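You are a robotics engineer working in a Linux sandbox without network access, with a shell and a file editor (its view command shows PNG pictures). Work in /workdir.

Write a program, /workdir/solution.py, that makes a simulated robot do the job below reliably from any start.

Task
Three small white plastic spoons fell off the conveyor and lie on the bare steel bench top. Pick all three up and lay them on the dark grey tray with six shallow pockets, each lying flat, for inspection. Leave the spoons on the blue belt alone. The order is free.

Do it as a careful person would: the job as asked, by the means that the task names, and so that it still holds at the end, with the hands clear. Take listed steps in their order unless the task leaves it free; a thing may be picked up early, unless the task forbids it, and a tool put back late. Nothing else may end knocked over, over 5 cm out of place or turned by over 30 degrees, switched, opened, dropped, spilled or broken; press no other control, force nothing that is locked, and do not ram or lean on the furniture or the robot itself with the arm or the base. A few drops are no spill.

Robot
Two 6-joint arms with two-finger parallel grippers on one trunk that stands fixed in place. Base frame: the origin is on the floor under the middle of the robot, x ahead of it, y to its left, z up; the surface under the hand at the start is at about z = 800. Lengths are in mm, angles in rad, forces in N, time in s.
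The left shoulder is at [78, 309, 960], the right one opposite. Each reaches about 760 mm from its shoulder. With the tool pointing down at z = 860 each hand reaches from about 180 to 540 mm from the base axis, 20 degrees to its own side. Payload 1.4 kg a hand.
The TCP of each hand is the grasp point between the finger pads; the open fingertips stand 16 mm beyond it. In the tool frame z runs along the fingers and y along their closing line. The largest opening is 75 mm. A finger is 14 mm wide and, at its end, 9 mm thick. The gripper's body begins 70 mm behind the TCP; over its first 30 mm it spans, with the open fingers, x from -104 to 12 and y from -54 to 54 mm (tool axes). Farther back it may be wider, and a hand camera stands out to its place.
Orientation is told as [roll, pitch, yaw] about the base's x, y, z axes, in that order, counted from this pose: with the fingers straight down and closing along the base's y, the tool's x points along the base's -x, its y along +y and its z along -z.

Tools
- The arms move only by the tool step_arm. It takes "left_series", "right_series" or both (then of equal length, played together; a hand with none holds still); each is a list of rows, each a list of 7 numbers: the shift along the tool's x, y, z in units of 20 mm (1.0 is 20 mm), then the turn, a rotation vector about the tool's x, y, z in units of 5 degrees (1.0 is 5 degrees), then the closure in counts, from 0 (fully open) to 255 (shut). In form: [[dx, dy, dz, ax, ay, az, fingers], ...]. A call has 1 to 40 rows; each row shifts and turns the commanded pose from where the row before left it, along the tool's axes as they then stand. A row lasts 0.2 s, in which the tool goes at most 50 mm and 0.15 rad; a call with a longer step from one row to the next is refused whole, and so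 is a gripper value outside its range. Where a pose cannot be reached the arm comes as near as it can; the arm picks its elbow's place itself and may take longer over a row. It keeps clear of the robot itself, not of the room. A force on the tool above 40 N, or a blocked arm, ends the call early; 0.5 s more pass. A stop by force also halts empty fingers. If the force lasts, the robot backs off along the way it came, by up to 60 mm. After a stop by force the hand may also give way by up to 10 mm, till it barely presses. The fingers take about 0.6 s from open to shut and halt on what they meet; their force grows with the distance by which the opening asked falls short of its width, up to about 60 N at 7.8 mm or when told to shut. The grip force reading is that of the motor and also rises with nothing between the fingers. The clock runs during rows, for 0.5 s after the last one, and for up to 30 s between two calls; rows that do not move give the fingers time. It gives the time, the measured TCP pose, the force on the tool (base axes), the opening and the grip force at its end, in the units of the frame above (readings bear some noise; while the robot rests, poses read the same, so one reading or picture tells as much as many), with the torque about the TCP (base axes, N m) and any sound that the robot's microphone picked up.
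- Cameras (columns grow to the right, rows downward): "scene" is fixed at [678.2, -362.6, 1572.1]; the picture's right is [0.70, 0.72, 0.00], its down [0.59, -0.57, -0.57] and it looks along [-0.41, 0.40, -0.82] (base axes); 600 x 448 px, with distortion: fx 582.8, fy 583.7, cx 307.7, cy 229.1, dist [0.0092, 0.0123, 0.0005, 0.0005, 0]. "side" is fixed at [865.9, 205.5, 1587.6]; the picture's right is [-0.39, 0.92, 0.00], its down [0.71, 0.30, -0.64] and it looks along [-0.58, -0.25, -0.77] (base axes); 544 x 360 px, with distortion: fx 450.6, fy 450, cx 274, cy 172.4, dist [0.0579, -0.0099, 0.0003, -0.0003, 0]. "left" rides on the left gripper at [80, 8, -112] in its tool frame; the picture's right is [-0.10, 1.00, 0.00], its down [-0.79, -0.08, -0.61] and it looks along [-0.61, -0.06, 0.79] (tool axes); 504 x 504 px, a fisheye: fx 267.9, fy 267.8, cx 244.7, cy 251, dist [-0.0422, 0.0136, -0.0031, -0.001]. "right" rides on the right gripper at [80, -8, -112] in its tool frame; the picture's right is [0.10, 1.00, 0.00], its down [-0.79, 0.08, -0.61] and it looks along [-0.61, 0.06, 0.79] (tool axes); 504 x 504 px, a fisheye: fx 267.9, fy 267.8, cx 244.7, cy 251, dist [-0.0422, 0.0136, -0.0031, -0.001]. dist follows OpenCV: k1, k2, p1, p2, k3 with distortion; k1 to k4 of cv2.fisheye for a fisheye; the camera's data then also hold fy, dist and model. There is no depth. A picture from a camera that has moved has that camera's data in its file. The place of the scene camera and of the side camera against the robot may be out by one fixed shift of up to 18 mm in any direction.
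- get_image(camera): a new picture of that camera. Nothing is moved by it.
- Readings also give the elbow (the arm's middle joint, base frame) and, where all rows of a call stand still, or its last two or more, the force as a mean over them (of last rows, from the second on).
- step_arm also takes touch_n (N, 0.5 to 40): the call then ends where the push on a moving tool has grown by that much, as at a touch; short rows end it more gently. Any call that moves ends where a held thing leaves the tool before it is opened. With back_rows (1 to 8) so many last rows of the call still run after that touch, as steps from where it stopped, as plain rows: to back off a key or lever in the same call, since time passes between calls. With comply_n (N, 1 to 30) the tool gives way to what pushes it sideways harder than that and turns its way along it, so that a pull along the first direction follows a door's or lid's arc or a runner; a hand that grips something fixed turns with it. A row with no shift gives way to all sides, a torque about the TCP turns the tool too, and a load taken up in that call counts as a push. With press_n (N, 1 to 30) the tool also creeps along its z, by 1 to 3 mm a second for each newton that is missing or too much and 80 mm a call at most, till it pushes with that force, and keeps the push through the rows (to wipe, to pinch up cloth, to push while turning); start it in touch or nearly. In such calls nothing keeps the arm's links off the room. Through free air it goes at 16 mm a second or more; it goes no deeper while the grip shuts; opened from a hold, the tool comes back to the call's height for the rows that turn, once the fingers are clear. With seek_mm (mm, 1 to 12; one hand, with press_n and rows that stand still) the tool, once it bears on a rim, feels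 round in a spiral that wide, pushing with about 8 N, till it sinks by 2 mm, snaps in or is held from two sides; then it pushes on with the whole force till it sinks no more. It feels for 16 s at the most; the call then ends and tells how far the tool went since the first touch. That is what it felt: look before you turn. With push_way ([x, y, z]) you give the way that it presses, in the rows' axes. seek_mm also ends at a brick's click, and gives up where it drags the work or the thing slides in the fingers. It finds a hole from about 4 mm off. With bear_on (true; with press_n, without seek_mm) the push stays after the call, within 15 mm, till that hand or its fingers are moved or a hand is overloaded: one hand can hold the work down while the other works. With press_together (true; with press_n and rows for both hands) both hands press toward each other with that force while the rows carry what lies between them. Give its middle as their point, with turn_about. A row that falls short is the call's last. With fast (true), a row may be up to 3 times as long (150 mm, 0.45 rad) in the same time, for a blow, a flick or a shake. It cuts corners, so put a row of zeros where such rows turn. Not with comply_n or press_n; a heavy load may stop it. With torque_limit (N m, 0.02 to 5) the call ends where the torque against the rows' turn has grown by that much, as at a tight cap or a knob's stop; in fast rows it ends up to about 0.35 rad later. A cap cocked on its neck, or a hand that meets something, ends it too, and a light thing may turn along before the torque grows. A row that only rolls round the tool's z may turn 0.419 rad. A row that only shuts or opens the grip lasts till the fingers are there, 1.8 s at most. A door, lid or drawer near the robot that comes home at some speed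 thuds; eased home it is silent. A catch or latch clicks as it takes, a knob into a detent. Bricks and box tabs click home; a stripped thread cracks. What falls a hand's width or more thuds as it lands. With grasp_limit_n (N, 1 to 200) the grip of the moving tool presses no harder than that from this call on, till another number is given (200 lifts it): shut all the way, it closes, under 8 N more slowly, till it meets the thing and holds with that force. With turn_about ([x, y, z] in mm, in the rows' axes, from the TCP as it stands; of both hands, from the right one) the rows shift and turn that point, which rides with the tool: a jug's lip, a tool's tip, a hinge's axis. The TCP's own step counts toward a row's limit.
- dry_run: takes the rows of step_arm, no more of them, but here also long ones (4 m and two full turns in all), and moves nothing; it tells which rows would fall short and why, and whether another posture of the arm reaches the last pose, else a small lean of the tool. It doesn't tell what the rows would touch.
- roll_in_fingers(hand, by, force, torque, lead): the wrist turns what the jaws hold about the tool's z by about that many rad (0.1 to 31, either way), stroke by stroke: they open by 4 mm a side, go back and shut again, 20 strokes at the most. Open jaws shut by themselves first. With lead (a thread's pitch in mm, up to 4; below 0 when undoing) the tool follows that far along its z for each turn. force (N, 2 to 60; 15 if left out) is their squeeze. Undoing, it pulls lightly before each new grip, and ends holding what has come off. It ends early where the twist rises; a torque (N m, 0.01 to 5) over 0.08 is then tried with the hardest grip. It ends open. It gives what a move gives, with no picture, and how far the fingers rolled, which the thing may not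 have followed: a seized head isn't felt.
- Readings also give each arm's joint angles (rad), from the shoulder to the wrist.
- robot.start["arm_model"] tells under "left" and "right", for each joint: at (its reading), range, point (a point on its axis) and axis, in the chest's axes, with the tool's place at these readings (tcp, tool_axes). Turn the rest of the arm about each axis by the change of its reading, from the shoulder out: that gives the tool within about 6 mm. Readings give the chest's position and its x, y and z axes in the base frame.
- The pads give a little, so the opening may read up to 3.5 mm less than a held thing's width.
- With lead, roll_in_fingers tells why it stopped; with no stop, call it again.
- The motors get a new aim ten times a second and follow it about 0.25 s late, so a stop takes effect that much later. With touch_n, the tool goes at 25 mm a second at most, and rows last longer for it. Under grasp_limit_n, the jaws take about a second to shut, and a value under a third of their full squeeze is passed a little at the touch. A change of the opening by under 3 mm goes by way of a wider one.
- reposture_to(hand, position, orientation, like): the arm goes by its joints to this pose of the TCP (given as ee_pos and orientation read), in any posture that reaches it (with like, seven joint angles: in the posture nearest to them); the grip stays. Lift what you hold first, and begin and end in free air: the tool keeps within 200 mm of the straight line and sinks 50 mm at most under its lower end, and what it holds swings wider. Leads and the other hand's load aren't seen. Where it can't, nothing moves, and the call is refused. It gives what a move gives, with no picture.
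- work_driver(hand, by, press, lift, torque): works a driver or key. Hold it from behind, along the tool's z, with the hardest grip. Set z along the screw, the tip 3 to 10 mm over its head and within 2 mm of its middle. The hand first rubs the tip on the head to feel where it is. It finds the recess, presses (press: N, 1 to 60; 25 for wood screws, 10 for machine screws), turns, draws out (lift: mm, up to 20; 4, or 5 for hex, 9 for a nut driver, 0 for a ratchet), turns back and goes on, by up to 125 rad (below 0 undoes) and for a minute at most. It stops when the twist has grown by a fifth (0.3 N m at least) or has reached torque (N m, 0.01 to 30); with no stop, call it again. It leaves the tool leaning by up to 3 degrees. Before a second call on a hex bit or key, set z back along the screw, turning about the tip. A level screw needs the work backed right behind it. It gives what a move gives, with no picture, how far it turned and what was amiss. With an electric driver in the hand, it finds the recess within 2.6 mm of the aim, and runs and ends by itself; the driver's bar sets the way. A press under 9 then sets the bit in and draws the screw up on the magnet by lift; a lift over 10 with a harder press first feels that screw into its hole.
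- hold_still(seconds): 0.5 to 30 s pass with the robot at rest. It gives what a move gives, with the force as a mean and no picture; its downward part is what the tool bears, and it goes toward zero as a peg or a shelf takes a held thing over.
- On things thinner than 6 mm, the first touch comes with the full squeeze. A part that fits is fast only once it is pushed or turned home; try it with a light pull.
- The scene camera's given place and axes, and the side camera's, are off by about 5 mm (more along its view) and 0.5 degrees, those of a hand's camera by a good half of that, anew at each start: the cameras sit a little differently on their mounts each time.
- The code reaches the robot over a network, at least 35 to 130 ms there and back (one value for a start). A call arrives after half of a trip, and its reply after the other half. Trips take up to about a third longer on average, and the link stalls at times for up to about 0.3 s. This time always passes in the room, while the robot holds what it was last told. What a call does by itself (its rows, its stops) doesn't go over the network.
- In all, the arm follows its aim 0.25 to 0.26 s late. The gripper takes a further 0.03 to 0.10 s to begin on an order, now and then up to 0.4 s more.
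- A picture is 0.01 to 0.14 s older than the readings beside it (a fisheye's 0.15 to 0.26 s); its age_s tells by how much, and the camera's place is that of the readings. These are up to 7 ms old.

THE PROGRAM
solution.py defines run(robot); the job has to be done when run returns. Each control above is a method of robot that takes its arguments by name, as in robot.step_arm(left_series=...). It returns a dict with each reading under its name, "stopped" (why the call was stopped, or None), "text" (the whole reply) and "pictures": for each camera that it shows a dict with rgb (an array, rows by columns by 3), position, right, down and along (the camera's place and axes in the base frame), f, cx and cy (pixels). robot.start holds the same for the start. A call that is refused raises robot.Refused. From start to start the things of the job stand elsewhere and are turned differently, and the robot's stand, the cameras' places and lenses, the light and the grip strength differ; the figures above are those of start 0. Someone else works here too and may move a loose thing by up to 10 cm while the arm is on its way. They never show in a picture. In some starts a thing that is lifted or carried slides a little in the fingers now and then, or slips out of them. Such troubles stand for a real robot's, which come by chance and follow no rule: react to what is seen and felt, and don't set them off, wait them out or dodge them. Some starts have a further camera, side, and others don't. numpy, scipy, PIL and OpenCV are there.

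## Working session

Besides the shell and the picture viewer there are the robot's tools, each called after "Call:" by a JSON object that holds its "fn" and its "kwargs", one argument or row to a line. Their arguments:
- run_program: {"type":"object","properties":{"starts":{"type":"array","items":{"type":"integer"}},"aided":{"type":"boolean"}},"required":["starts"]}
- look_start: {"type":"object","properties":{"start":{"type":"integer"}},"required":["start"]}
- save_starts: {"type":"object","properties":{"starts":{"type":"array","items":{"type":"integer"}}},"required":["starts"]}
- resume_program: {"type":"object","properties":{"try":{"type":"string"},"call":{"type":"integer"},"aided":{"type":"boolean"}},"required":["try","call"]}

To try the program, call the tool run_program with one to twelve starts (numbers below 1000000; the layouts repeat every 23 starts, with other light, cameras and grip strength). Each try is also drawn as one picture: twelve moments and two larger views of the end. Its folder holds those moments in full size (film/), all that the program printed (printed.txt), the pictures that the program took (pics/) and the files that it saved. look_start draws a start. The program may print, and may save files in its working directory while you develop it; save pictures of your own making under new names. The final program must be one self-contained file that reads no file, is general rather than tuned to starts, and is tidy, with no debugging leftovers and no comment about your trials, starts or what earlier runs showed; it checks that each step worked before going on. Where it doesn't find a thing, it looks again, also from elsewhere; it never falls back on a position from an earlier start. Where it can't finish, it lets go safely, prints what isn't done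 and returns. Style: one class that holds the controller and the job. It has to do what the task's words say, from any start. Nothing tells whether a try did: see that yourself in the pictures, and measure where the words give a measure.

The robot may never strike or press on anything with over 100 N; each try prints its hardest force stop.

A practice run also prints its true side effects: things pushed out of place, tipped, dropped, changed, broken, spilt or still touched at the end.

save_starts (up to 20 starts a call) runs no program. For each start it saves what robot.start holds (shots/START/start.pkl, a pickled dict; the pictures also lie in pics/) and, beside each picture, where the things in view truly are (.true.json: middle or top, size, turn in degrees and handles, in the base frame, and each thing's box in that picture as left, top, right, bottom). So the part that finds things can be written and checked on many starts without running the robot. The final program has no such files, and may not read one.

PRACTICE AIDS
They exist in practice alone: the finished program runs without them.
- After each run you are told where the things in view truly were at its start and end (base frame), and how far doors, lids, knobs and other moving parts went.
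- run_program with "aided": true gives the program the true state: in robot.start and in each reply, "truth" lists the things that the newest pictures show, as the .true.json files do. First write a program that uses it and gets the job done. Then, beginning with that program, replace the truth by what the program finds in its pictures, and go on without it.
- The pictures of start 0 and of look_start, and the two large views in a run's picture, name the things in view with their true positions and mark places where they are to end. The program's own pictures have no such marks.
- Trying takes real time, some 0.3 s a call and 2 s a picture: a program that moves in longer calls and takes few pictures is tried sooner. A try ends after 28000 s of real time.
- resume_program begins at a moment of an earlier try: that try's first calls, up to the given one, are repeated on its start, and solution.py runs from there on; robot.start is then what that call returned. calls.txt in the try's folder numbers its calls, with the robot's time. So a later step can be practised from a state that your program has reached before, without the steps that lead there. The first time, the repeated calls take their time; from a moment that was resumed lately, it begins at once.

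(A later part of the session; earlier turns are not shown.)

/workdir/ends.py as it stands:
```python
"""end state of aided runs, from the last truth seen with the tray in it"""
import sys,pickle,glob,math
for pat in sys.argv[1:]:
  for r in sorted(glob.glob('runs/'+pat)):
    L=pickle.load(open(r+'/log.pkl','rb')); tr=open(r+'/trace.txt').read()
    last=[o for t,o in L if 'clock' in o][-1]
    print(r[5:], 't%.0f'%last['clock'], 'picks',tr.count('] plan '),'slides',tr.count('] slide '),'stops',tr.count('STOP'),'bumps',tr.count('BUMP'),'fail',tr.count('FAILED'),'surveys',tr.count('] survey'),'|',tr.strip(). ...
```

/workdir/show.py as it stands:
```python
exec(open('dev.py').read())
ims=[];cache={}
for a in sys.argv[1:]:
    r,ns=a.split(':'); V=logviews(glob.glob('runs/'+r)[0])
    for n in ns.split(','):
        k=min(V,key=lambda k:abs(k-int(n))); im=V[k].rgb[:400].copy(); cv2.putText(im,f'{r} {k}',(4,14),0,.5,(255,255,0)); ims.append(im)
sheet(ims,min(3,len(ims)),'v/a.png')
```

View /workdir/runs/023_start114/film.png

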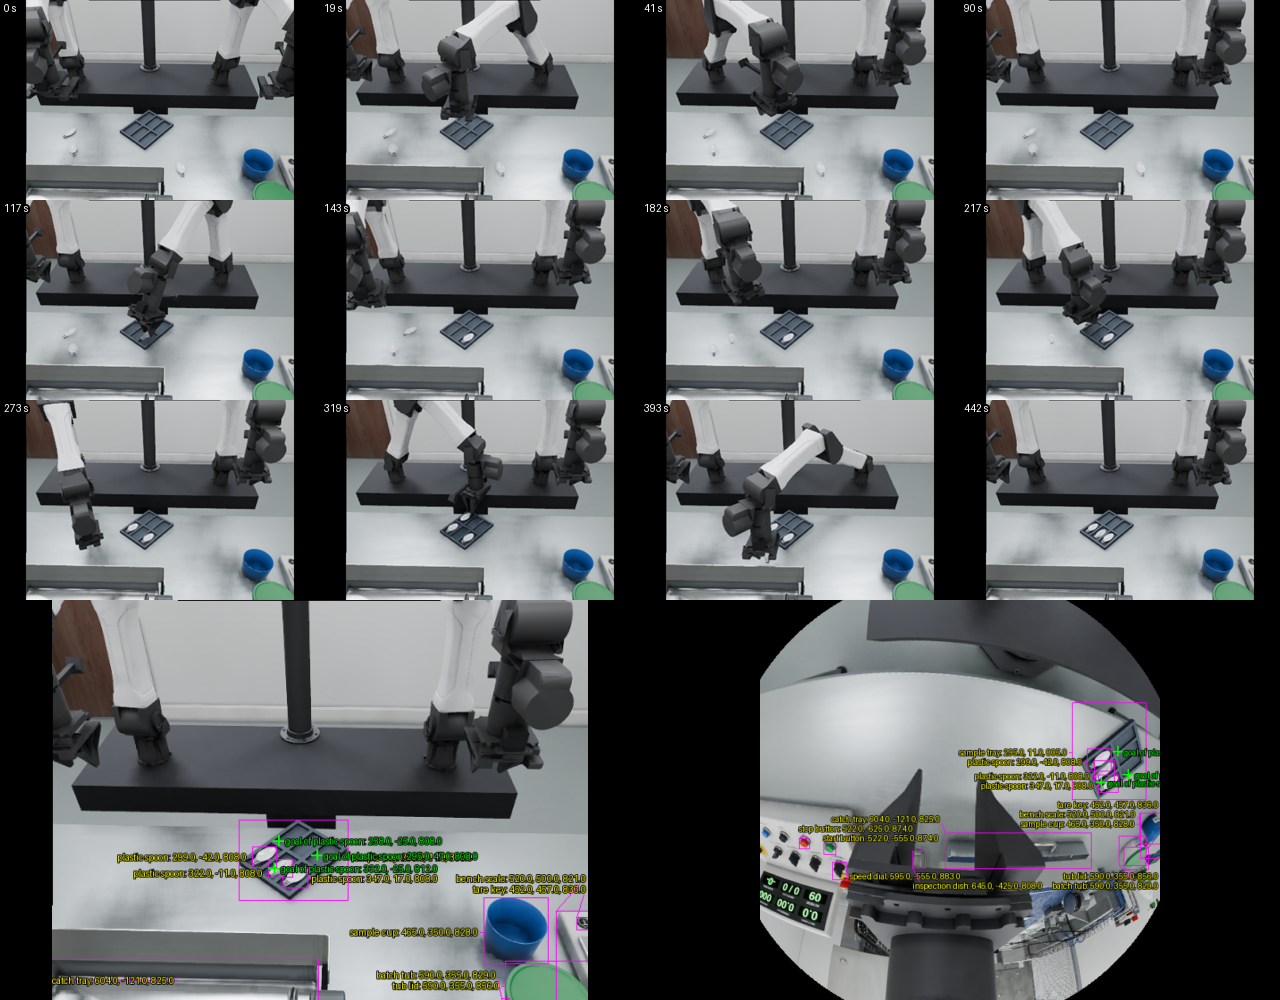

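Call:
{"fn": "run_program", "kwargs": {
  "starts": [108,114,58,59,60,61,62,63,64,65,66,67],
  "aided": true
}}

```text
start 108: the program ran to its end; ended at 896 s after 565 calls; force stops 1, the hardest at 40 N; side effects: none; picture: runs/024_start108/film.png
truly, at the start (base frame, mm): plastic spoon middle [527.0, 224.0, 803.0], turned 16.0 degrees; sample tray middle [503.0, -108.0, 805.0], turned 6.0 degrees; plastic spoon middle [431.0, -288.0, 803.0], turned -114.0 degrees; plastic spoon middle [338.0, -137.0, 803.0], turned 134.0 degrees; tare key middle [587.0, 407.0, 836.0], slid to -0.0 (shut 0.0, open 2.0); sample cup middle [600.0, 300.0, 828.0], turned -90.0 degrees; bench scale middle [655.0, 450.0, 821.0], turned -90.0 degrees; batch card middle [605.0, 625.0, 801.0], turned -86.0 degrees; scrap cup middle [625.0, -485.0, 828.0], turned -90.0 degrees
truly, at the end (base frame, mm): plastic spoon middle [708.0, 158.0, 803.0], turned 43.0 degrees; sample tray middle [503.0, -108.0, 805.0], turned 6.0 degrees; plastic spoon middle [468.0, -111.0, 808.0], turned -175.0 degrees; plastic spoon middle [471.0, -151.0, 808.0], turned -174.0 degrees; tare key middle [587.0, 407.0, 836.0], slid to -0.0 (shut 0.0, open 2.0); sample cup middle [600.0, 300.0, 828.0], turned -90.0 degrees; scrap cup middle [625.0, -485.0, 828.0], turned -90.0 degrees
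truly, parts that move: tare key slides from 0 (shut) to 2 (open) mm: -0 at the start, -0 to -0 on the way, -0 at the end; encoder arm turns from 0 (shut) to 100 (open) degrees: -0 at the start, -0 to -0 on the way, -0 at the end; measuring wheel turns from 0 (shut) to 360 (open) degrees: -0 at the start, -0 to -0 on the way, -0 at the end; start button slides from 0 (shut) to 4 (open) mm: -0 at the start, -0 to -0 on the way, -0 at the end; speed dial turns from 0 (shut) to 120 (open) degrees: 0 at the start, 0 to 0 on the way, 0 at the end; stop button slides from 0 (shut) to 4 (open) mm: -0 at the start, -0 to -0 on the way, -0 at the end
Not done: 2 of 3 spoons lie on the tray, 2 of them flat in a pocket.

start 114: the program ran to its end; ended at 603 s after 351 calls; force stops 0; side effects: none; picture: runs/024_start114/film.png
truly, at the start (base frame, mm): plastic spoon middle [466.0, 128.0, 803.0], turned -168.0 degrees; sample tray middle [295.0, 11.0, 805.0], turned 141.0 degrees; plastic spoon middle [399.0, -224.0, 803.0], turned -157.0 degrees; plastic spoon middle [325.0, -260.0, 803.0], turned 146.0 degrees; tare key middle [452.0, 457.0, 836.0], slid to -0.0 (shut 0.0, open 2.0); sample cup middle [465.0, 350.0, 828.0], turned -90.0 degrees; bench scale middle [520.0, 500.0, 821.0], turned -90.0 degrees; scrap cup middle [525.0, -435.0, 828.0], turned -90.0 degrees; tub lid middle [590.0, 355.0, 856.0], turned -90.0 degrees; batch tub middle [590.0, 355.0, 829.0], turned -90.0 degrees; batch card middle [470.0, 675.0, 801.0], turned -86.0 degrees; catch tray middle [604.0, -121.0, 825.0], turned -90.0 degrees; start button middle [522.0, -555.0, 874.0], slid to -0.0 (shut 0.0, open 4.0); scorched spoon middle [614.0, -456.0, 807.0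], turned 86.0 degrees; inspection dish middle [645.0, -425.0, 808.0], turned -90.0 degrees; pre-inked stamp middle [580.0, 700.0, 838.0], turned -90.0 degrees
truly, at the end (base frame, mm): plastic spoon middle [358.0, 36.0, 808.0], turned -24.0 degrees; sample tray middle [302.0, 32.0, 805.0], turned 140.0 degrees; plastic spoon middle [248.0, 24.0, 808.0], turned -40.0 degrees; plastic spoon middle [307.0, -21.0, 808.0], turned 140.0 degrees; sample cup middle [465.0, 350.0, 828.0], turned -90.0 degrees; tare key middle [452.0, 457.0, 836.0], slid to -0.0 (shut 0.0, open 2.0); scrap cup middle [525.0, -435.0, 828.0], turned -90.0 degrees; tub lid middle [590.0, 355.0, 856.0], turned -90.0 degrees; bench scale middle [520.0, 500.0, 821.0], turned -90.0 degrees; start button middle [522.0, -555.0, 874.0], slid to -0.0 (shut 0.0, open 4.0); batch tub middle [590.0, 355.0, 829.0], turned -90.0 degrees; stop button middle [522.0, -625.0, 874.0], slid to -0.0 (shut 0.0, open 4.0); speed dial middle [595.0, -555.0, 883.0], turned to 0.0 degrees (shut 0.0, open 120.0); scorched spoon middle [614.0, -456.0, 807.0], turned 86.0 degrees; inspection dish middle [645.0, -425.0, 808.0], turned -90.0 degrees
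truly, parts that move: tare key slides from 0 (shut) to 2 (open) mm: -0 at the start, -0 to -0 on the way, -0 at the end; start button slides from 0 (shut) to 4 (open) mm: -0 at the start, -0 to -0 on the way, -0 at the end; stop button slides from 0 (shut) to 4 (open) mm: -0 at the start, -0 to -0 on the way, -0 at the end; speed dial turns from 0 (shut) to 120 (open) degrees: 0 at the start, 0 to 0 on the way, 0 at the end; encoder arm turns from 0 (shut) to 100 (open) degrees: -0 at the start, -0 to -0 on the way, -0 at the end; measuring wheel turns from 0 (shut) to 360 (open) degrees: -0 at the start, -0 to -0 on the way, -0 at the end
Done: all three spoons lie flat in pockets of the tray.

start 58: the program ran to its end; ended at 254 s after 156 calls; force stops 0; side effects: none; picture: runs/024_start58/film.png
truly, at the start (base frame, mm): plastic spoon middle [502.0, 173.0, 803.0], turned 58.0 degrees; sample tray middle [373.0, 40.0, 805.0], turned -2.0 degrees; plastic spoon middle [321.0, -105.0, 803.0], turned 56.0 degrees; plastic spoon middle [378.0, -223.0, 803.0], turned -161.0 degrees; tare key middle [503.0, 507.0, 836.0], slid to -0.0 (shut 0.0, open 2.0); sample cup middle [516.0, 400.0, 828.0], turned -90.0 degrees; bench scale middle [571.0, 550.0, 821.0], turned -90.0 degrees; tub lid middle [641.0, 405.0, 856.0], turned -90.0 degrees; batch tub middle [641.0, 405.0, 829.0], turned -90.0 degrees; batch card middle [521.0, 725.0, 801.0], turned -86.0 degrees; catch tray middle [654.0, -71.0, 825.0], turned -90.0 degrees; scrap cup middle [575.0, -385.0, 828.0], turned -90.0 degrees
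truly, at the end (base frame, mm): plastic spoon middle [411.0, 78.0, 808.0], turned 179.0 degrees; sample tray middle [373.0, 40.0, 805.0], turned -2.0 degrees; plastic spoon middle [410.0, 0.0, 808.0], turned -3.0 degrees; plastic spoon middle [337.0, 3.0, 808.0], turned 175.0 degrees; sample cup middle [516.0, 400.0, 828.0], turned -90.0 degrees; tare key middle [503.0, 507.0, 836.0], slid to -0.0 (shut 0.0, open 2.0); scrap cup middle [575.0, -385.0, 828.0], turned -90.0 degrees; start button middle [572.0, -505.0, 874.0], slid to -0.0 (shut 0.0, open 4.0); tub lid middle [641.0, 405.0, 856.0], turned -90.0 degrees; stop button middle [572.0, -575.0, 874.0], slid to -0.0 (shut 0.0, open 4.0); bench scale middle [571.0, 550.0, 821.0], turned -90.0 degrees; batch tub middle [641.0, 405.0, 829.0], turned -90.0 degrees; speed dial middle [645.0, -505.0, 883.0], turned to 0.0 degrees (shut 0.0, open 120.0)
truly, parts that move: tare key slides from 0 (shut) to 2 (open) mm: -0 at the start, -0 to -0 on the way, -0 at the end; start button slides from 0 (shut) to 4 (open) mm: -0 at the start, -0 to -0 on the way, -0 at the end; stop button slides from 0 (shut) to 4 (open) mm: -0 at the start, -0 to -0 on the way, -0 at the end; speed dial turns from 0 (shut) to 120 (open) degrees: 0 at the start, 0 to 0 on the way, 0 at the end; measuring wheel turns from 0 (shut) to 360 (open) degrees: -0 at the start, -0 to -0 on the way, -0 at the end; encoder arm turns from 0 (shut) to 100 (open) degrees: -0 at the start, -0 to -0 on the way, -0 at the end
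Done: all three spoons lie flat in pockets of the tray.

start 59: the program ran to its end; ended at 293 s after 197 calls; force stops 0; side effects: none; picture: runs/024_start59/film.png
truly, at the start (base frame, mm): plastic spoon middle [317.0, 291.0, 803.0], turned -99.0 degrees; sample tray middle [342.0, 67.0, 805.0], turned 157.0 degrees; plastic spoon middle [340.0, -209.0, 803.0], turned 59.0 degrees; plastic spoon middle [285.0, -120.0, 803.0], turned -132.0 degrees; sample cup middle [521.0, 400.0, 828.0], turned -90.0 degrees; measuring wheel middle [715.0, 94.0, 932.0], turned to -0.0 degrees (shut 0.0, open 360.0); scrap cup middle [575.0, -385.0, 828.0], turned -90.0 degrees; catch tray middle [654.0, -71.0, 825.0], turned -90.0 degrees; encoder arm middle [731.0, 131.0, 929.0], turned to -0.0 degrees (shut 0.0, open 100.0); tare key middle [508.0, 507.0, 836.0], slid to -0.0 (shut 0.0, open 2.0); tub lid middle [646.0, 405.0, 856.0], turned -90.0 degrees
truly, at the end (base frame, mm): plastic spoon middle [388.0, 87.0, 808.0], turned 154.0 degrees; sample tray middle [342.0, 67.0, 805.0], turned 157.0 degrees; plastic spoon middle [361.0, 17.0, 808.0], turned -21.0 degrees; plastic spoon middle [375.0, 53.0, 808.0], turned 157.0 degrees; sample cup middle [521.0, 400.0, 828.0], turned -90.0 degrees; tare key middle [508.0, 507.0, 836.0], slid to -0.0 (shut 0.0, open 2.0); scrap cup middle [575.0, -385.0, 828.0], turned -90.0 degrees; start button middle [572.0, -505.0, 874.0], slid to -0.0 (shut 0.0, open 4.0); stop button middle [572.0, -575.0, 874.0], slid to -0.0 (shut 0.0, open 4.0); tub lid middle [646.0, 405.0, 856.0], turned -90.0 degrees; bench scale middle [576.0, 550.0, 821.0], turned -90.0 degrees; batch tub middle [646.0,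 405.0, 829.0], turned -90.0 degrees; speed dial middle [645.0, -505.0, 883.0], turned to 0.0 degrees (shut 0.0, open 120.0)
truly, parts that move: measuring wheel turns from 0 (shut) to 360 (open) degrees: -0 at the start, -0 to -0 on the way, -0 at the end; encoder arm turns from 0 (shut) to 100 (open) degrees: -0 at the start, -0 to -0 on the way, -0 at the end; tare key slides from 0 (shut) to 2 (open) mm: -0 at the start, -0 to -0 on the way, -0 at the end; start button slides from 0 (shut) to 4 (open) mm: -0 at the start, -0 to -0 on the way, -0 at the end; stop button slides from 0 (shut) to 4 (open) mm: -0 at the start, -0 to -0 on the way, -0 at the end; speed dial turns from 0 (shut) to 120 (open) degrees: 0 at the start, 0 to 0 on the way, 0 at the end; direction switch turns from 0 (shut) to 60 (open) degrees: 0 at the start, 0 to 0 on the way, 0 at the end
Done: all three spoons lie flat in pockets of the tray.

start 60: the program ran to its end; ended at 233 s after 154 calls; force stops 0; side effects: none; picture: runs/024_start60/film.png
truly, at the start (base frame, mm): plastic spoon middle [341.0, 210.0, 803.0], turned -131.0 degrees; sample tray middle [381.0, -8.0, 805.0], turned -33.0 degrees; plastic spoon middle [528.0, -102.0, 803.0], turned 105.0 degrees; plastic spoon middle [387.0, -236.0, 803.0], turned 12.0 degrees; sample cup middle [567.0, 350.0, 828.0], turned -90.0 degrees; catch tray middle [704.0, -121.0, 825.0], turned -90.0 degrees
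truly, at the end (base frame, mm): plastic spoon middle [372.0, 43.0, 808.0], turned 146.0 degrees; sample tray middle [381.0, -8.0, 805.0], turned -33.0 degrees; plastic spoon middle [390.0, -60.0, 808.0], turned 147.0 degrees; plastic spoon middle [412.0, -27.0, 808.0], turned -33.0 degrees; sample cup middle [567.0, 350.0, 828.0], turned -90.0 degrees; tare key middle [554.0, 457.0, 836.0], slid to -0.0 (shut 0.0, open 2.0); scrap cup middle [625.0, -435.0, 828.0], turned -90.0 degrees; bench scale middle [622.0, 500.0, 821.0], turned -90.0 degrees; start button middle [622.0, -555.0, 874.0], slid to -0.0 (shut 0.0, open 4.0)
truly, parts that move: start button slides from 0 (shut) to 4 (open) mm: -0 at the start, -0 to -0 on the way, -0 at the end; tare key slides from 0 (shut) to 2 (open) mm: -0 at the start, -0 to -0 on the way, -0 at the end; encoder arm turns from 0 (shut) to 100 (open) degrees: -0 at the start, -0 to -0 on the way, -0 at the end; measuring wheel turns from 0 (shut) to 360 (open) degrees: -0 at the start, -0 to -0 on the way, -0 at the end; speed dial turns from 0 (shut) to 120 (open) degrees: 0 at the start, 0 to 0 on the way, 0 at the end
Done: all three spoons lie flat in pockets of the tray.

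start 61: the program ran to its end; ended at 227 s after 145 calls; force stops 0; side effects: none; picture: runs/024_start61/film.png
truly, at the start (base frame, mm): plastic spoon middle [332.0, 113.0, 803.0], turned -24.0 degrees; sample tray middle [357.0, -36.0, 805.0], turned 135.0 degrees; plastic spoon middle [461.0, -191.0, 803.0], turned -39.0 degrees; plastic spoon middle [337.0, -204.0, 803.0], turned -159.0 degrees; scrap cup middle [575.0, -435.0, 828.0], turned -90.0 degrees; catch tray middle [654.0, -121.0, 825.0], turned -90.0 degrees; sample cup middle [523.0, 350.0, 828.0], turned -90.0 degrees; start button middle [572.0, -555.0, 874.0], slid to -0.0 (shut 0.0, open 4.0); scorched spoon middle [664.0, -456.0, 807.0], turned 86.0 degrees; inspection dish middle [695.0, -425.0, 808.0], turned -90.0 degrees
truly, at the end (base frame, mm): plastic spoon middle [331.0, -11.0, 808.0], turned -45.0 degrees; sample tray middle [357.0, -36.0, 805.0], turned 135.0 degrees; plastic spoon middle [357.0, 17.0, 808.0], turned 136.0 degrees; plastic spoon middle [303.0, -36.0, 808.0], turned -45.0 degrees; sample cup middle [523.0, 350.0, 828.0], turned -90.0 degrees; tare key middle [510.0, 457.0, 836.0], slid to -0.0 (shut 0.0, open 2.0); scrap cup middle [575.0, -435.0, 828.0], turned -90.0 degrees; start button middle [572.0, -555.0, 874.0], slid to -0.0 (shut 0.0, open 4.0); bench scale middle [578.0, 500.0, 821.0], turned -90.0 degrees; tub lid middle [648.0, 355.0, 856.0], turned -90.0 degrees; batch tub middle [648.0, 355.0, 829.0], turned -90.0 degrees; stop button middle [572.0, -625.0, 874.0], slid to -0.0 (shut 0.0, open 4.0)
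truly, parts that move: start button slides from 0 (shut) to 4 (open) mm: -0 at the start, -0 to -0 on the way, -0 at the end; tare key slides from 0 (shut) to 2 (open) mm: -0 at the start, -0 to -0 on the way, -0 at the end; encoder arm turns from 0 (shut) to 100 (open) degrees: -0 at the start, -0 to -0 on the way, -0 at the end; measuring wheel turns from 0 (shut) to 360 (open) degrees: -0 at the start, -0 to -0 on the way, -0 at the end; speed dial turns from 0 (shut) to 120 (open) degrees: 0 at the start, 0 to 0 on the way, 0 at the end; stop button slides from 0 (shut) to 4 (open) mm: -0 at the start, -0 to -0 on the way, -0 at the end
Done: all three spoons lie flat in pockets of the tray.

start 62: the program ran to its end; ended at 233 s after 151 calls; force stops 0; side effects: none; picture: runs/024_start62/film.png
truly, at the start (base frame, mm): plastic spoon middle [527.0, 224.0, 803.0], turned 16.0 degrees; sample tray middle [503.0, -108.0, 805.0], turned 6.0 degrees; plastic spoon middle [431.0, -288.0, 803.0], turned -114.0 degrees; plastic spoon middle [338.0, -137.0, 803.0], turned 134.0 degrees; tare key middle [587.0, 407.0, 836.0], slid to -0.0 (shut 0.0, open 2.0); sample cup middle [600.0, 300.0, 828.0], turned -90.0 degrees; bench scale middle [655.0, 450.0, 821.0], turned -90.0 degrees; batch card middle [605.0, 625.0, 801.0], turned -86.0 degrees; scrap cup middle [625.0, -485.0, 828.0], turned -90.0 degrees
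truly, at the end (base frame, mm): plastic spoon middle [465.0, -73.0, 808.0], turned 7.0 degrees; sample tray middle [503.0, -108.0, 805.0], turned 6.0 degrees; plastic spoon middle [466.0, -111.0, 808.0], turned -171.0 degrees; plastic spoon middle [471.0, -152.0, 808.0], turned -173.0 degrees; tare key middle [587.0, 407.0, 836.0], slid to -0.0 (shut 0.0, open 2.0); sample cup middle [600.0, 300.0, 828.0], turned -90.0 degrees; scrap cup middle [625.0, -485.0, 828.0], turned -90.0 degrees
truly, parts that move: tare key slides from 0 (shut) to 2 (open) mm: -0 at the start, -0 to -0 on the way, -0 at the end; encoder arm turns from 0 (shut) to 100 (open) degrees: -0 at the start, -0 to -0 on the way, -0 at the end; measuring wheel turns from 0 (shut) to 360 (open) degrees: -0 at the start, -0 to -0 on the way, -0 at the end; start button slides from 0 (shut) to 4 (open) mm: -0 at the start, -0 to -0 on the way, -0 at the end; speed dial turns from 0 (shut) to 120 (open) degrees: 0 at the start, 0 to 0 on the way, 0 at the end; stop button slides from 0 (shut) to 4 (open) mm: -0 at the start, -0 to -0 on the way, -0 at the end
Done: all three spoons lie flat in pockets of the tray.

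start 63: the program ran to its end; ended at 282 s after 193 calls; force stops 0; side effects: none; picture: runs/024_start63/film.png
truly, at the start (base frame, mm): plastic spoon middle [350.0, 135.0, 803.0], turned 110.0 degrees; sample tray middle [323.0, -30.0, 805.0], turned 73.0 degrees; plastic spoon middle [271.0, -306.0, 803.0], turned 97.0 degrees; plastic spoon middle [287.0, -172.0, 803.0], turned -98.0 degrees; tare key middle [473.0, 407.0, 836.0], slid to -0.0 (shut 0.0, open 2.0); sample cup middle [486.0, 300.0, 828.0], turned -90.0 degrees; bench scale middle [541.0, 450.0, 821.0], turned -90.0 degrees; batch card middle [491.0, 625.0, 801.0], turned -86.0 degrees; tub lid middle [611.0, 305.0, 856.0], turned -90.0 degrees; batch tub middle [611.0, 305.0, 829.0], turned -90.0 degrees; catch tray middle [604.0, -171.0, 825.0], turned -90.0 degrees; scrap cup middle [525.0, -485.0, 828.0], turned -90.0 degrees; pre-inked stamp middle [601.0, 650.0, 838.0], turned -90.0 degrees; measuring wheel middle [665.0, -6.0, 932.0], turned to -0.0 degrees (shut 0.0, open 360.0); plastic spoon middle [717.0, -159.0, 903.0], turned -125.0 degrees; marker pen middle [651.0, 570.0, 809.0], turned -10.0 degrees
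truly, at the end (base frame, mm): plastic spoon middle [275.0, -55.0, 808.0], turned 74.0 degrees; sample tray middle [323.0, -30.0, 805.0], turned 74.0 degrees; plastic spoon middle [299.0, 17.0, 808.0], turned -106.0 degrees; plastic spoon middle [312.0, -62.0, 808.0], turned -112.0 degrees; tare key middle [473.0, 407.0, 836.0], slid to -0.0 (shut 0.0, open 2.0); sample cup middle [486.0, 300.0, 828.0], turned -90.0 degrees; scrap cup middle [525.0, -485.0, 828.0], turned -90.0 degrees; bench scale middle [541.0, 450.0, 821.0], turned -90.0 degrees; tub lid middle [611.0, 305.0, 856.0], turned -90.0 degrees; batch tub middle [611.0, 305.0, 829.0], turned -90.0 degrees; start button middle [522.0, -605.0, 874.0], slid to -0.0 (shut 0.0, open 4.0); batch card middle [491.0, 625.0, 801.0], turned -86.0 degrees; catch tray middle [604.0, -171.0, 825.0], turned -90.0 degrees; speed dial middle [595.0, -605.0, 883.0], turned to 0.0 degrees (shut 0.0, open 120.0)
truly, parts that move: tare key slides from 0 (shut) to 2 (open) mm: -0 at the start, -0 to -0 on the way, -0 at the end; measuring wheel turns from 0 (shut) to 360 (open) degrees: -0 at the start, -0 to -0 on the way, -0 at the end; start button slides from 0 (shut) to 4 (open) mm: -0 at the start, -0 to -0 on the way, -0 at the end; encoder arm turns from 0 (shut) to 100 (open) degrees: -0 at the start, -0 to -0 on the way, -0 at the end; pressure knob turns from 0 (shut) to 180 (open) degrees: 180 at the start, 180 to 180 on the way, 180 at the end; speed dial turns from 0 (shut) to 120 (open) degrees: 0 at the start, 0 to 0 on the way, 0 at the end
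Done: all three spoons lie flat in pockets of the tray.

start 64: the program ran to its end; ended at 334 s after 230 calls; force stops 0; side effects: none; picture: runs/024_start64/film.png
truly, at the start (base frame, mm): plastic spoon middle [403.0, 229.0, 803.0], turned -117.0 degrees; sample tray middle [387.0, -1.0, 805.0], turned -10.0 degrees; plastic spoon middle [497.0, -137.0, 803.0], turned -25.0 degrees; plastic spoon middle [360.0, -236.0, 803.0], turned -114.0 degrees; tare key middle [562.0, 434.0, 836.0], slid to -0.0 (shut 0.0, open 2.0); sample cup middle [575.0, 327.0, 828.0], turned -90.0 degrees; catch tray middle [654.0, -171.0, 825.0], turned -90.0 degrees; bench scale middle [630.0, 477.0, 821.0], turned -90.0 degrees; scrap cup middle [575.0, -485.0, 828.0], turned -90.0 degrees; batch card middle [580.0, 652.0, 801.0], turned -86.0 degrees; measuring wheel middle [715.0, -6.0, 932.0], turned to -0.0 degrees (shut 0.0, open 360.0); plastic spoon middle [767.0, -159.0, 903.0], turned -125.0 degrees; encoder arm middle [731.0, 31.0, 929.0], turned to -0.0 degrees (shut 0.0, open 100.0)
truly, at the end (base frame, mm): plastic spoon middle [357.0, 43.0, 808.0], turned 172.0 degrees; sample tray middle [387.0, -1.0, 805.0], turned -10.0 degrees; plastic spoon middle [419.0, -46.0, 808.0], turned -8.0 degrees; plastic spoon middle [424.0, -8.0, 808.0], turned 171.0 degrees; tare key middle [562.0, 434.0, 836.0], slid to -0.0 (shut 0.0, open 2.0); sample cup middle [575.0, 327.0, 828.0], turned -90.0 degrees; scrap cup middle [575.0, -485.0, 828.0], turned -90.0 degrees; bench scale middle [630.0, 477.0, 821.0], turned -90.0 degrees; start button middle [572.0, -605.0, 874.0], slid to -0.0 (shut 0.0, open 4.0)
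truly, parts that move: tare key slides from 0 (shut) to 2 (open) mm: -0 at the start, -0 to -0 on the way, -0 at the end; measuring wheel turns from 0 (shut) to 360 (open) degrees: -0 at the start, -0 to -0 on the way, -0 at the end; encoder arm turns from 0 (shut) to 100 (open) degrees: -0 at the start, -0 to -0 on the way, -0 at the end; start button slides from 0 (shut) to 4 (open) mm: -0 at the start, -0 to -0 on the way, -0 at the end
Done: all three spoons lie flat in pockets of the tray.

start 65: the program ran to its end; ended at 242 s after 171 calls; force stops 0; side effects: none; picture: runs/024_start65/film.png
truly, at the start (base frame, mm): plastic spoon middle [425.0, 184.0, 803.0], turned -87.0 degrees; sample tray middle [405.0, 70.0, 805.0], turned -7.0 degrees; plastic spoon middle [348.0, -238.0, 803.0], turned -129.0 degrees; plastic spoon middle [408.0, -53.0, 803.0], turned 88.0 degrees; tare key middle [485.0, 507.0, 836.0], slid to -0.0 (shut 0.0, open 2.0); sample cup middle [498.0, 400.0, 828.0], turned -90.0 degrees; bench scale middle [553.0, 550.0, 821.0], turned -90.0 degrees; tub lid middle [623.0, 405.0, 856.0], turned -90.0 degrees; scrap cup middle [575.0, -385.0, 828.0], turned -90.0 degrees; batch card middle [503.0, 725.0, 801.0], turned -86.0 degrees; batch tub middle [623.0, 405.0, 829.0], turned -90.0 degrees; catch tray middle [654.0, -71.0, 825.0], turned -90.0 degrees
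truly, at the end (base frame, mm): plastic spoon middle [375.0, 112.0, 808.0], turned 7.0 degrees; sample tray middle [405.0, 70.0, 805.0], turned -7.0 degrees; plastic spoon middle [370.0, 73.0, 808.0], turned 174.0 degrees; plastic spoon middle [364.0, 37.0, 808.0], turned -8.0 degrees; sample cup middle [498.0, 400.0, 828.0], turned -90.0 degrees; tare key middle [485.0, 507.0, 836.0], slid to -0.0 (shut 0.0, open 2.0); scrap cup middle [575.0, -385.0, 828.0], turned -90.0 degrees; start button middle [572.0, -505.0, 874.0], slid to -0.0 (shut 0.0, open 4.0); tub lid middle [623.0, 405.0, 856.0], turned -90.0 degrees; bench scale middle [553.0, 550.0, 821.0], turned -90.0 degrees; batch tub middle [623.0, 405.0, 829.0], turned -90.0 degrees; stop button middle [572.0, -575.0, 874.0], slid to -0.0 (shut 0.0, open 4.0); speed dial middle [645.0, -505.0, 883.0], turned to 0.0 degrees (shut 0.0, open 120.0)
truly, parts that move: tare key slides from 0 (shut) to 2 (open) mm: -0 at the start, -0 to -0 on the way, -0 at the end; start button slides from 0 (shut) to 4 (open) mm: -0 at the start, -0 to -0 on the way, -0 at the end; stop button slides from 0 (shut) to 4 (open) mm: -0 at the start, -0 to -0 on the way, -0 at the end; speed dial turns from 0 (shut) to 120 (open) degrees: 0 at the start, 0 to 0 on the way, 0 at the end; measuring wheel turns from 0 (shut) to 360 (open) degrees: -0 at the start, -0 to -0 on the way, -0 at the end; encoder arm turns from 0 (shut) to 100 (open) degrees: -0 at the start, -0 to -0 on the way, -0 at the end; direction switch turns from 0 (shut) to 60 (open) degrees: 0 at the start, 0 to 0 on the way, 0 at the end
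Done: all three spoons lie flat in pockets of the tray.

start 66: the program ran to its end; ended at 641 s after 342 calls; force stops 0; side effects: none; picture: runs/024_start66/film.png
truly, at the start (base frame, mm): plastic spoon middle [573.0, 139.0, 803.0], turned -156.0 degrees; sample tray middle [386.0, 27.0, 805.0], turned 179.0 degrees; plastic spoon middle [486.0, -189.0, 803.0], turned -20.0 degrees; plastic spoon middle [364.0, -284.0, 803.0], turned 148.0 degrees; tare key middle [562.0, 439.0, 836.0], slid to -0.0 (shut 0.0, open 2.0); sample cup middle [575.0, 332.0, 828.0], turned -90.0 degrees; bench scale middle [630.0, 482.0, 821.0], turned -90.0 degrees; catch tray middle [654.0, -171.0, 825.0], turned -90.0 degrees; batch card middle [580.0, 657.0, 801.0], turned -86.0 degrees; scrap cup middle [575.0, -485.0, 828.0], turned -90.0 degrees
truly, at the end (base frame, mm): plastic spoon middle [627.0, 64.0, 803.0], turned -132.0 degrees; sample tray middle [386.0, 27.0, 805.0], turned 179.0 degrees; plastic spoon middle [426.0, -12.0, 808.0], turned -2.0 degrees; plastic spoon middle [349.0, -10.0, 808.0], turned 179.0 degrees; tare key middle [562.0, 439.0, 836.0], slid to -0.0 (shut 0.0, open 2.0); sample cup middle [575.0, 332.0, 828.0], turned -90.0 degrees; scrap cup middle [575.0, -485.0, 828.0], turned -90.0 degrees; start button middle [572.0, -605.0, 874.0], slid to -0.0 (shut 0.0, open 4.0); bench scale middle [630.0, 482.0, 821.0], turned -90.0 degrees
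truly, parts that move: tare key slides from 0 (shut) to 2 (open) mm: -0 at the start, -0 to -0 on the way, -0 at the end; start button slides from 0 (shut) to 4 (open) mm: -0 at the start, -0 to -0 on the way, -0 at the end; encoder arm turns from 0 (shut) to 100 (open) degrees: -0 at the start, -0 to -0 on the way, -0 at the end; measuring wheel turns from 0 (shut) to 360 (open) degrees: -0 at the start, -0 to -0 on the way, -0 at the end; speed dial turns from 0 (shut) to 120 (open) degrees: 0 at the start, 0 to 0 on the way, 0 at the end; stop button slides from 0 (shut) to 4 (open) mm: -0 at the start, -0 to -0 on the way, -0 at the end
Not done: 2 of 3 spoons lie on the tray, 2 of them flat in a pocket.

start 67: the program ran to its end; ended at 243 s after 148 calls; force stops 0; side effects: none; picture: runs/024_start67/film.png
truly, at the start (base frame, mm): plastic spoon middle [361.0, 173.0, 803.0], turned -115.0 degrees; sample tray middle [348.0, -52.0, 805.0], turned -92.0 degrees; plastic spoon middle [487.0, -250.0, 803.0], turned 5.0 degrees; plastic spoon middle [381.0, -271.0, 803.0], turned 16.0 degrees; tare key middle [512.0, 407.0, 836.0], slid to -0.0 (shut 0.0, open 2.0); sample cup middle [525.0, 300.0, 828.0], turned -90.0 degrees; bench scale middle [580.0, 450.0, 821.0], turned -90.0 degrees; batch card middle [530.0, 625.0, 801.0], turned -86.0 degrees; tub lid middle [650.0, 305.0, 856.0], turned -90.0 degrees; scrap cup middle [575.0, -485.0, 828.0], turned -90.0 degrees; batch tub middle [650.0, 305.0, 829.0], turned -90.0 degrees; catch tray middle [654.0, -171.0, 825.0], turned -90.0 degrees; pre-inked stamp middle [640.0, 650.0, 838.0], turned -90.0 degrees; start button middle [572.0, -605.0, 874.0], slid to -0.0 (shut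 0.0, open 4.0)
truly, at the end (base frame, mm): plastic spoon middle [346.0, -18.0, 808.0], turned -93.0 degrees; sample tray middle [348.0, -52.0, 805.0], turned -92.0 degrees; plastic spoon middle [310.0, -13.0, 808.0], turned 88.0 degrees; plastic spoon middle [388.0, -16.0, 808.0], turned 89.0 degrees; tare key middle [512.0, 407.0, 836.0], slid to -0.0 (shut 0.0, open 2.0); sample cup middle [525.0, 300.0, 828.0], turned -90.0 degrees; bench scale middle [580.0, 450.0, 821.0], turned -90.0 degrees; scrap cup middle [575.0, -485.0, 828.0], turned -90.0 degrees; tub lid middle [650.0, 305.0, 856.0], turned -90.0 degrees; batch tub middle [650.0, 305.0, 829.0], turned -90.0 degrees; start button middle [572.0, -605.0, 874.0], slid to -0.0 (shut 0.0, open 4.0); batch card middle [530.0, 625.0, 801.0], turned -86.0 degrees
truly, parts that move: tare key slides from 0 (shut) to 2 (open) mm: -0 at the start, -0 to -0 on the way, -0 at the end; start button slides from 0 (shut) to 4 (open) mm: -0 at the start, -0 to -0 on the way, -0 at the end; encoder arm turns from 0 (shut) to 100 (open) degrees: -0 at the start, -0 to -0 on the way, -0 at the end; measuring wheel turns from 0 (shut) to 360 (open) degrees: -0 at the start, -0 to -0 on the way, -0 at the end; speed dial turns from 0 (shut) to 120 (open) degrees: 0 at the start, 0 to 0 on the way, 0 at the end
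Done: all three spoons lie flat in pockets of the tray.
```

```bash
cd /workdir && python ends.py '024_*' && python tt.py 024_start108 024_start114
```

```text
024_start108 t896 picks 19 slides 8 stops 3 bumps 1 fail 1 surveys 4 | Not done: 2 of 3 spoons lie on the tray, 2 of them flat in a
024_start114 t602 picks 11 slides 1 stops 1 bumps 15 fail 7 surveys 2 | Done: all three spoons lie flat in pockets of the tray.
024_start58 t254 picks 4 slides 0 stops 0 bumps 0 fail 0 surveys 1 | Done: all three spoons lie flat in pockets of the tray.
024_start59 t293 picks 4 slides 0 stops 1 bumps 0 fail 1 surveys 1 | Done: all three spoons lie flat in pockets of the tray.
024_start60 t233 picks 3 slides 0 stops 0 bumps 0 fail 0 surveys 1 | Done: all three spoons lie flat in pockets of the tray.
024_start61 t227 picks 3 slides 0 stops 0 bumps 0 fail 0 surveys 1 | Done: all three spoons lie flat in pockets of the tray.
024_start62 t233 picks 3 slides 0 stops 0 bumps 0 fail 0 surveys 1 | Done: all three spoons lie flat in pockets of the tray.
024_start63 t282 picks 3 slides 2 stops 1 bumps 0 fail 1 surveys 1 | Done: all three spoons lie flat in pockets of the tray.
024_start64 t334 picks 5 slides 1 stops 1 bumps 0 fail 1 surveys 1 | Done: all three spoons lie flat in pockets of the tray.
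024_start65 t242 picks 3 slides 0 stops 0 bumps 0 fail 0 surveys 1 | Done: all three spoons lie flat in pockets of the tray.
024_start66 t641 picks 21 slides 18 stops 0 bumps 0 fail 0 surveys 4 | Not done: 2 of 3 spoons lie on the tray, 2 of them flat in a
024_start67 t243 picks 4 slides 0 stops 0 bumps 0 fail 0 surveys 1 | Done: all three spoons lie flat in pockets of the tray.
== runs/024_start108
[0-41 t54] survey (528 226 16)0.62/0 (333 -135 134)0.72/0 (428 -293 -114)0.71/0 (178 -4 127)0.33/0 (514 -175 7
[41-44 t88] laid   TRUE 
[44-44 t88] plan left (528 226 16) turned -0 lean 30 cost 1.85
   STOP 67 stopped in row 9 (left hand): the held thing left the tool
[66-67 t124] go FAILED left (462 -72 852 6) [ -20 -104    0.1] [ 0 -0 -3.1] deg
[76-79 t141] laid   TRUE 
[79-79 t141] plan right (509 43 26) turned -0 lean 30 cost 3.59 STUB
[79-134 t204] pick none
[138-138 t208] plan right (333 -135 134) turned 180 lean 0 cost 0.41
[173-177 t261] laid [0]  TRUE 
[177-177 t261] plan right (428 -293 -114) turned 180 lean 0 cost 0.31
[208-213 t308] laid [1] [0]  TRUE 
[213-213 t308] plan right (506 43 810 23) turned 0 lean 30 cost 3.60 STUB
   STOP 245 stopped in row 1 (right hand): the held thing left the tool
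[213-247 t351] pick none
[252-252 t356] plan left (511 41 810 21) turned 0 lean 30 cost 3.95 STUB
[252-256 t370] pick none
[260-260 t377] plan right (484 35 30) turned -0 lean 30 cost 3.59 STUB
   STOP 297 stopped in row 1 (right hand): the force on the tool passed its limit at 40 N (the readings are fr
[297-297 t427] bumped BUMP [-1.8, -1.3, 0.2] [0.02, -0.06, 0.02]
[260-299 t430] pick none
[304-304 t435] plan right (485 37 809 28) turned 0 lean 30 cost 4.18 STUB
[304-345 t487] pick none
[350-350 t493] plan left (488 42 810 26) turned 0 lean 30 cost 4.48 STUB
[350-354 t506] pick none
[360-360 t514] plan right (507 72 20) turned 0 lean 30 cost 3.77 STUB
[360-402 t573] pick none
[408-408 t579] plan right (507 71 809 21) turned 0 lean 30 cost 3.81 STUB
[408-412 t587] pick none
[426-461 t659] survey (656 -136 88)0.40/1F
[461-464 t689] laid [0] [1]  TRUE 
[464-464 t689] plan none
[464-464 t689] slide left (656 -136 88) -> (656 -116 88)
[464-469 t702] laid [1] [0]  TRUE 
[469-469 t702] plan none
[469-469 t702] slide left (656 -136 88) -> (656 -116 88)
[469-475 t711] laid [1] [0]  TRUE 
[475-475 t711] plan none
[475-475 t711] slide left (656 -136 88) -> (656 -116 88)
[475-478 t717] laid [1] [0]  TRUE 
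[478-478 t717] plan none
[478-478 t717] slide left (656 -136 88) -> (656 -116 88)
[478-482 t724] laid [1] [0]  TRUE 
[482-482 t724] plan none
[482-482 t724] slide left (656 -136 88) -> (656 -116 88)
[482-485 t730] laid [1] [0]  TRUE 
[485-485 t730] plan none
[485-485 t730] slide left (656 -136 88) -> (656 -116 88)
[485-488 t736] laid [1] [0]  TRUE 
[488-520 t781] survey (656 -136 88)0.40/7F (659 398 -180)0.32/0F (685 398 -0)0.31/0F (663 -355 168)0.31/0F
[520-523 t806] laid [0] [1]  TRUE 
[523-523 t806] plan none
[523-523 t806] slide left (656 -136 88) -> (656 -116 88)
[523-527 t817] laid [1] [0]  TRUE 
[527-527 t817] plan none
[527-527 t817] slide left (656 -136 88) -> (656 -116 88)
[527-530 t823] laid [1] [0]  TRUE 
[530-560 t869] survey (656 -136 88)0.40/9F (659 398 -180)0.32/1F (685 398 -0)0.31/1F (663 -355 168)0.31/1F (18
[560-564 t891] laid [0] [1]  TRUE 
Not done: 2 of 3 spoons lie on the tray, 2 of them flat in a pocket.
== runs/024_start114
[0-39 t50] survey (218 99 141)0.30/0 (451 130 -167)0.79/0 (172 -0 132)0.36/0 (219 -20 139)0.32/0F (308 -257 14
[39-42 t83] laid   TRUE 
[42-42 t83] plan left (451 130 -167) turned 180 lean 25 cost 1.37
[42-50 t101] pick none
[54-54 t106] plan left (481 49 -140) turned 180 lean 30 cost 1.95
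[59-59 t122] bumped BUMP [-2.1, -2.8, 10.4] [-0.04, -1.26, 0.15]
[59-59 t122] bumped BUMP [-2.1, -2.8, 10.4] [-0.04, -1.26, 0.15]
[59-59 t122] bumped BUMP [-2.1, -2.8, 10.4] [-0.04, -1.26, 0.15]
[57-59 t122] go FAILED left (476 44 838 40) [ -5  -1.  -15.4] [-0  2 -0.8] deg
[54-59 t122] pick none
[65-65 t129] plan right (308 -257 147) turned 180 lean 0 cost 0.32
   STOP 87 stopped in row 8 (right hand): the held thing left the tool
[86-87 t162] go FAILED right (235 4 852 141) [-58 198  -3.4] [ -0  -1 134.5] deg
[95-98 t176] laid   TRUE 
[98-98 t176] plan right (304 -222 105) turned 180 lean 0 cost 0.56
[133-137 t227] laid [2] [5](31 65 -0 -0)FASKEW0.37  TRUE 
[137-159 t255] slide right (224 -12 815 143) -> (227 12 817 141)
[159-163 t258] laid [2]  TRUE 
[163-163 t258] plan right (384 -225 -157) turned 180 lean 0 cost 0.27
[192-196 t304] laid [2] [5]  TRUE 
[196-196 t304] plan left (482 48 -139) turned 180 lean 30 cost 2.76
[203-203 t324] bumped BUMP [-3.8, 1.0, 14.9] [-0.12, -1.3, 0.17]
[203-203 t324] bumped BUMP [-3.8, 1.0, 14.9] [-0.12, -1.3, 0.17]
[203-203 t324] bumped BUMP [-3.8, 1.0, 14.9] [-0.12, -1.3, 0.17]
[200-203 t324] go FAILED left (476 43 838 40) [ -8  -1 -15.9] [-0  3.  -0.7] deg
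[196-203 t324] pick none
[209-209 t331] plan right (482 47 -140) turned 180 lean 30 cost 3.66 STUB
[217-217 t351] bumped BUMP [-21.1, -9.4, 12.4] [0.0, -1.14, -0.38]
[217-217 t351] bumped BUMP [-21.1, -9.4, 12.4] [0.0, -1.14, -0.38]
[217-217 t351] bumped BUMP [-21.1, -9.4, 12.4] [0.0, -1.14, -0.38]
[216-217 t351] go FAILED right (498 56 838 38) [  8  -2 -28.8] [ 0 -1 -0.7] deg
[209-217 t351] pick none
[217-223 t358] go FAILED right (489 59 896 39) [ -9  -3 -11.1] [-1  2  0.3] deg
[227-227 t361] plan left (484 45 -142) turned 180 lean 30 cost 4.30
[233-233 t381] bumped BUMP [-8.9, 3.5, 8.6] [0.02, -0.99, 0.04]
[233-233 t381] bumped BUMP [-8.9, 3.5, 8.6] [0.02, -0.99, 0.04]
[233-233 t381] bumped BUMP [-8.9, 3.5, 8.6] [0.02, -0.99, 0.04]
[231-233 t381] go FAILED left (476 43 838 40) [ -8   2 -15.7] [-0.   3 -0.4] deg
[227-233 t381] pick none
[239-239 t388] plan right (482 48 -139) turned 180 lean 30 cost 4.44
[244-244 t405] bumped BUMP [-1.1, -1.2, 8.7] [0.27, -1.01, -0.27]
[244-244 t405] bumped BUMP [-1.1, -1.2, 8.7] [0.27, -1.01, -0.27]
[244-244 t405] bumped BUMP [-1.1, -1.2, 8.7] [0.27, -1.01, -0.27]
[243-244 t405] go FAILED right (475 47 838 39) [ -4  -0 -20. ] [0 2 0.4] deg
[239-244 t405] pick none
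[251-251 t412] plan left (450 131 -167) turned 180 lean 30 cost 3.51
[251-255 t425] pick none
[269-308 t510] survey (480 46 -139)0.81/5 (673 351 24)0.33/0F (195 -269 -89)0.30/0F
[308-313 t544] laid [2] [5]  TRUE 
[313-313 t544] plan left (480 46 -139) turned 0 lean 0 cost 5.21 STUB
[346-350 t597] laid [5] [0] [2]  TRUE 
Done: all three spoons lie flat in pockets of the tray.
```

```bash
cd /workdir && python tt.py 024_start66 | head -20; python show.py 024_start114:57,65,316 024_start66:46,50,54; ls runs/024_start66/film
```

```text
== runs/024_start66
[0-40 t47] survey (566 126 -157)0.58/0 (463 65 88)0.31/0F (340 -288 147)0.69/0 (475 -199 -22)0.76/0 (173 -3 13
[40-45 t82] laid   TRUE 
[45-45 t82] plan right (475 -199 -22) turned -0 lean 30 cost 1.70
[91-96 t141] laid [3]  TRUE 
[96-96 t141] plan left (566 126 -157) turned 180 lean 30 cost 1.69
[96-100 t153] pick none
[104-104 t159] plan right (340 -288 147) turned 180 lean 0 cost 0.27
[134-138 t204] laid [0] [3]  TRUE 
[138-138 t204] plan none
[138-138 t204] slide left (621 47 -134) -> (601 52 -134)
[138-143 t218] laid [0] [3]  TRUE 
[143-143 t218] plan none
[143-143 t218] slide left (621 47 -134) -> (601 52 -134)
[143-146 t227] laid [0] [3]  TRUE 
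[146-146 t227] plan none
[146-146 t227] slide left (621 47 -134) -> (601 52 -134)
[146-149 t235] laid [0] [3]  TRUE 
[149-149 t235] plan none
[149-149 t235] slide left (621 47 -134) -> (601 52 -134)
00_0s.png
01_23s.png
02_47s.png
03_97s.png
04_123s.png
05_158s.png
06_201s.png
07_257s.png
08_322s.png
09_411s.png
10_536s.png
11_641s.png
```

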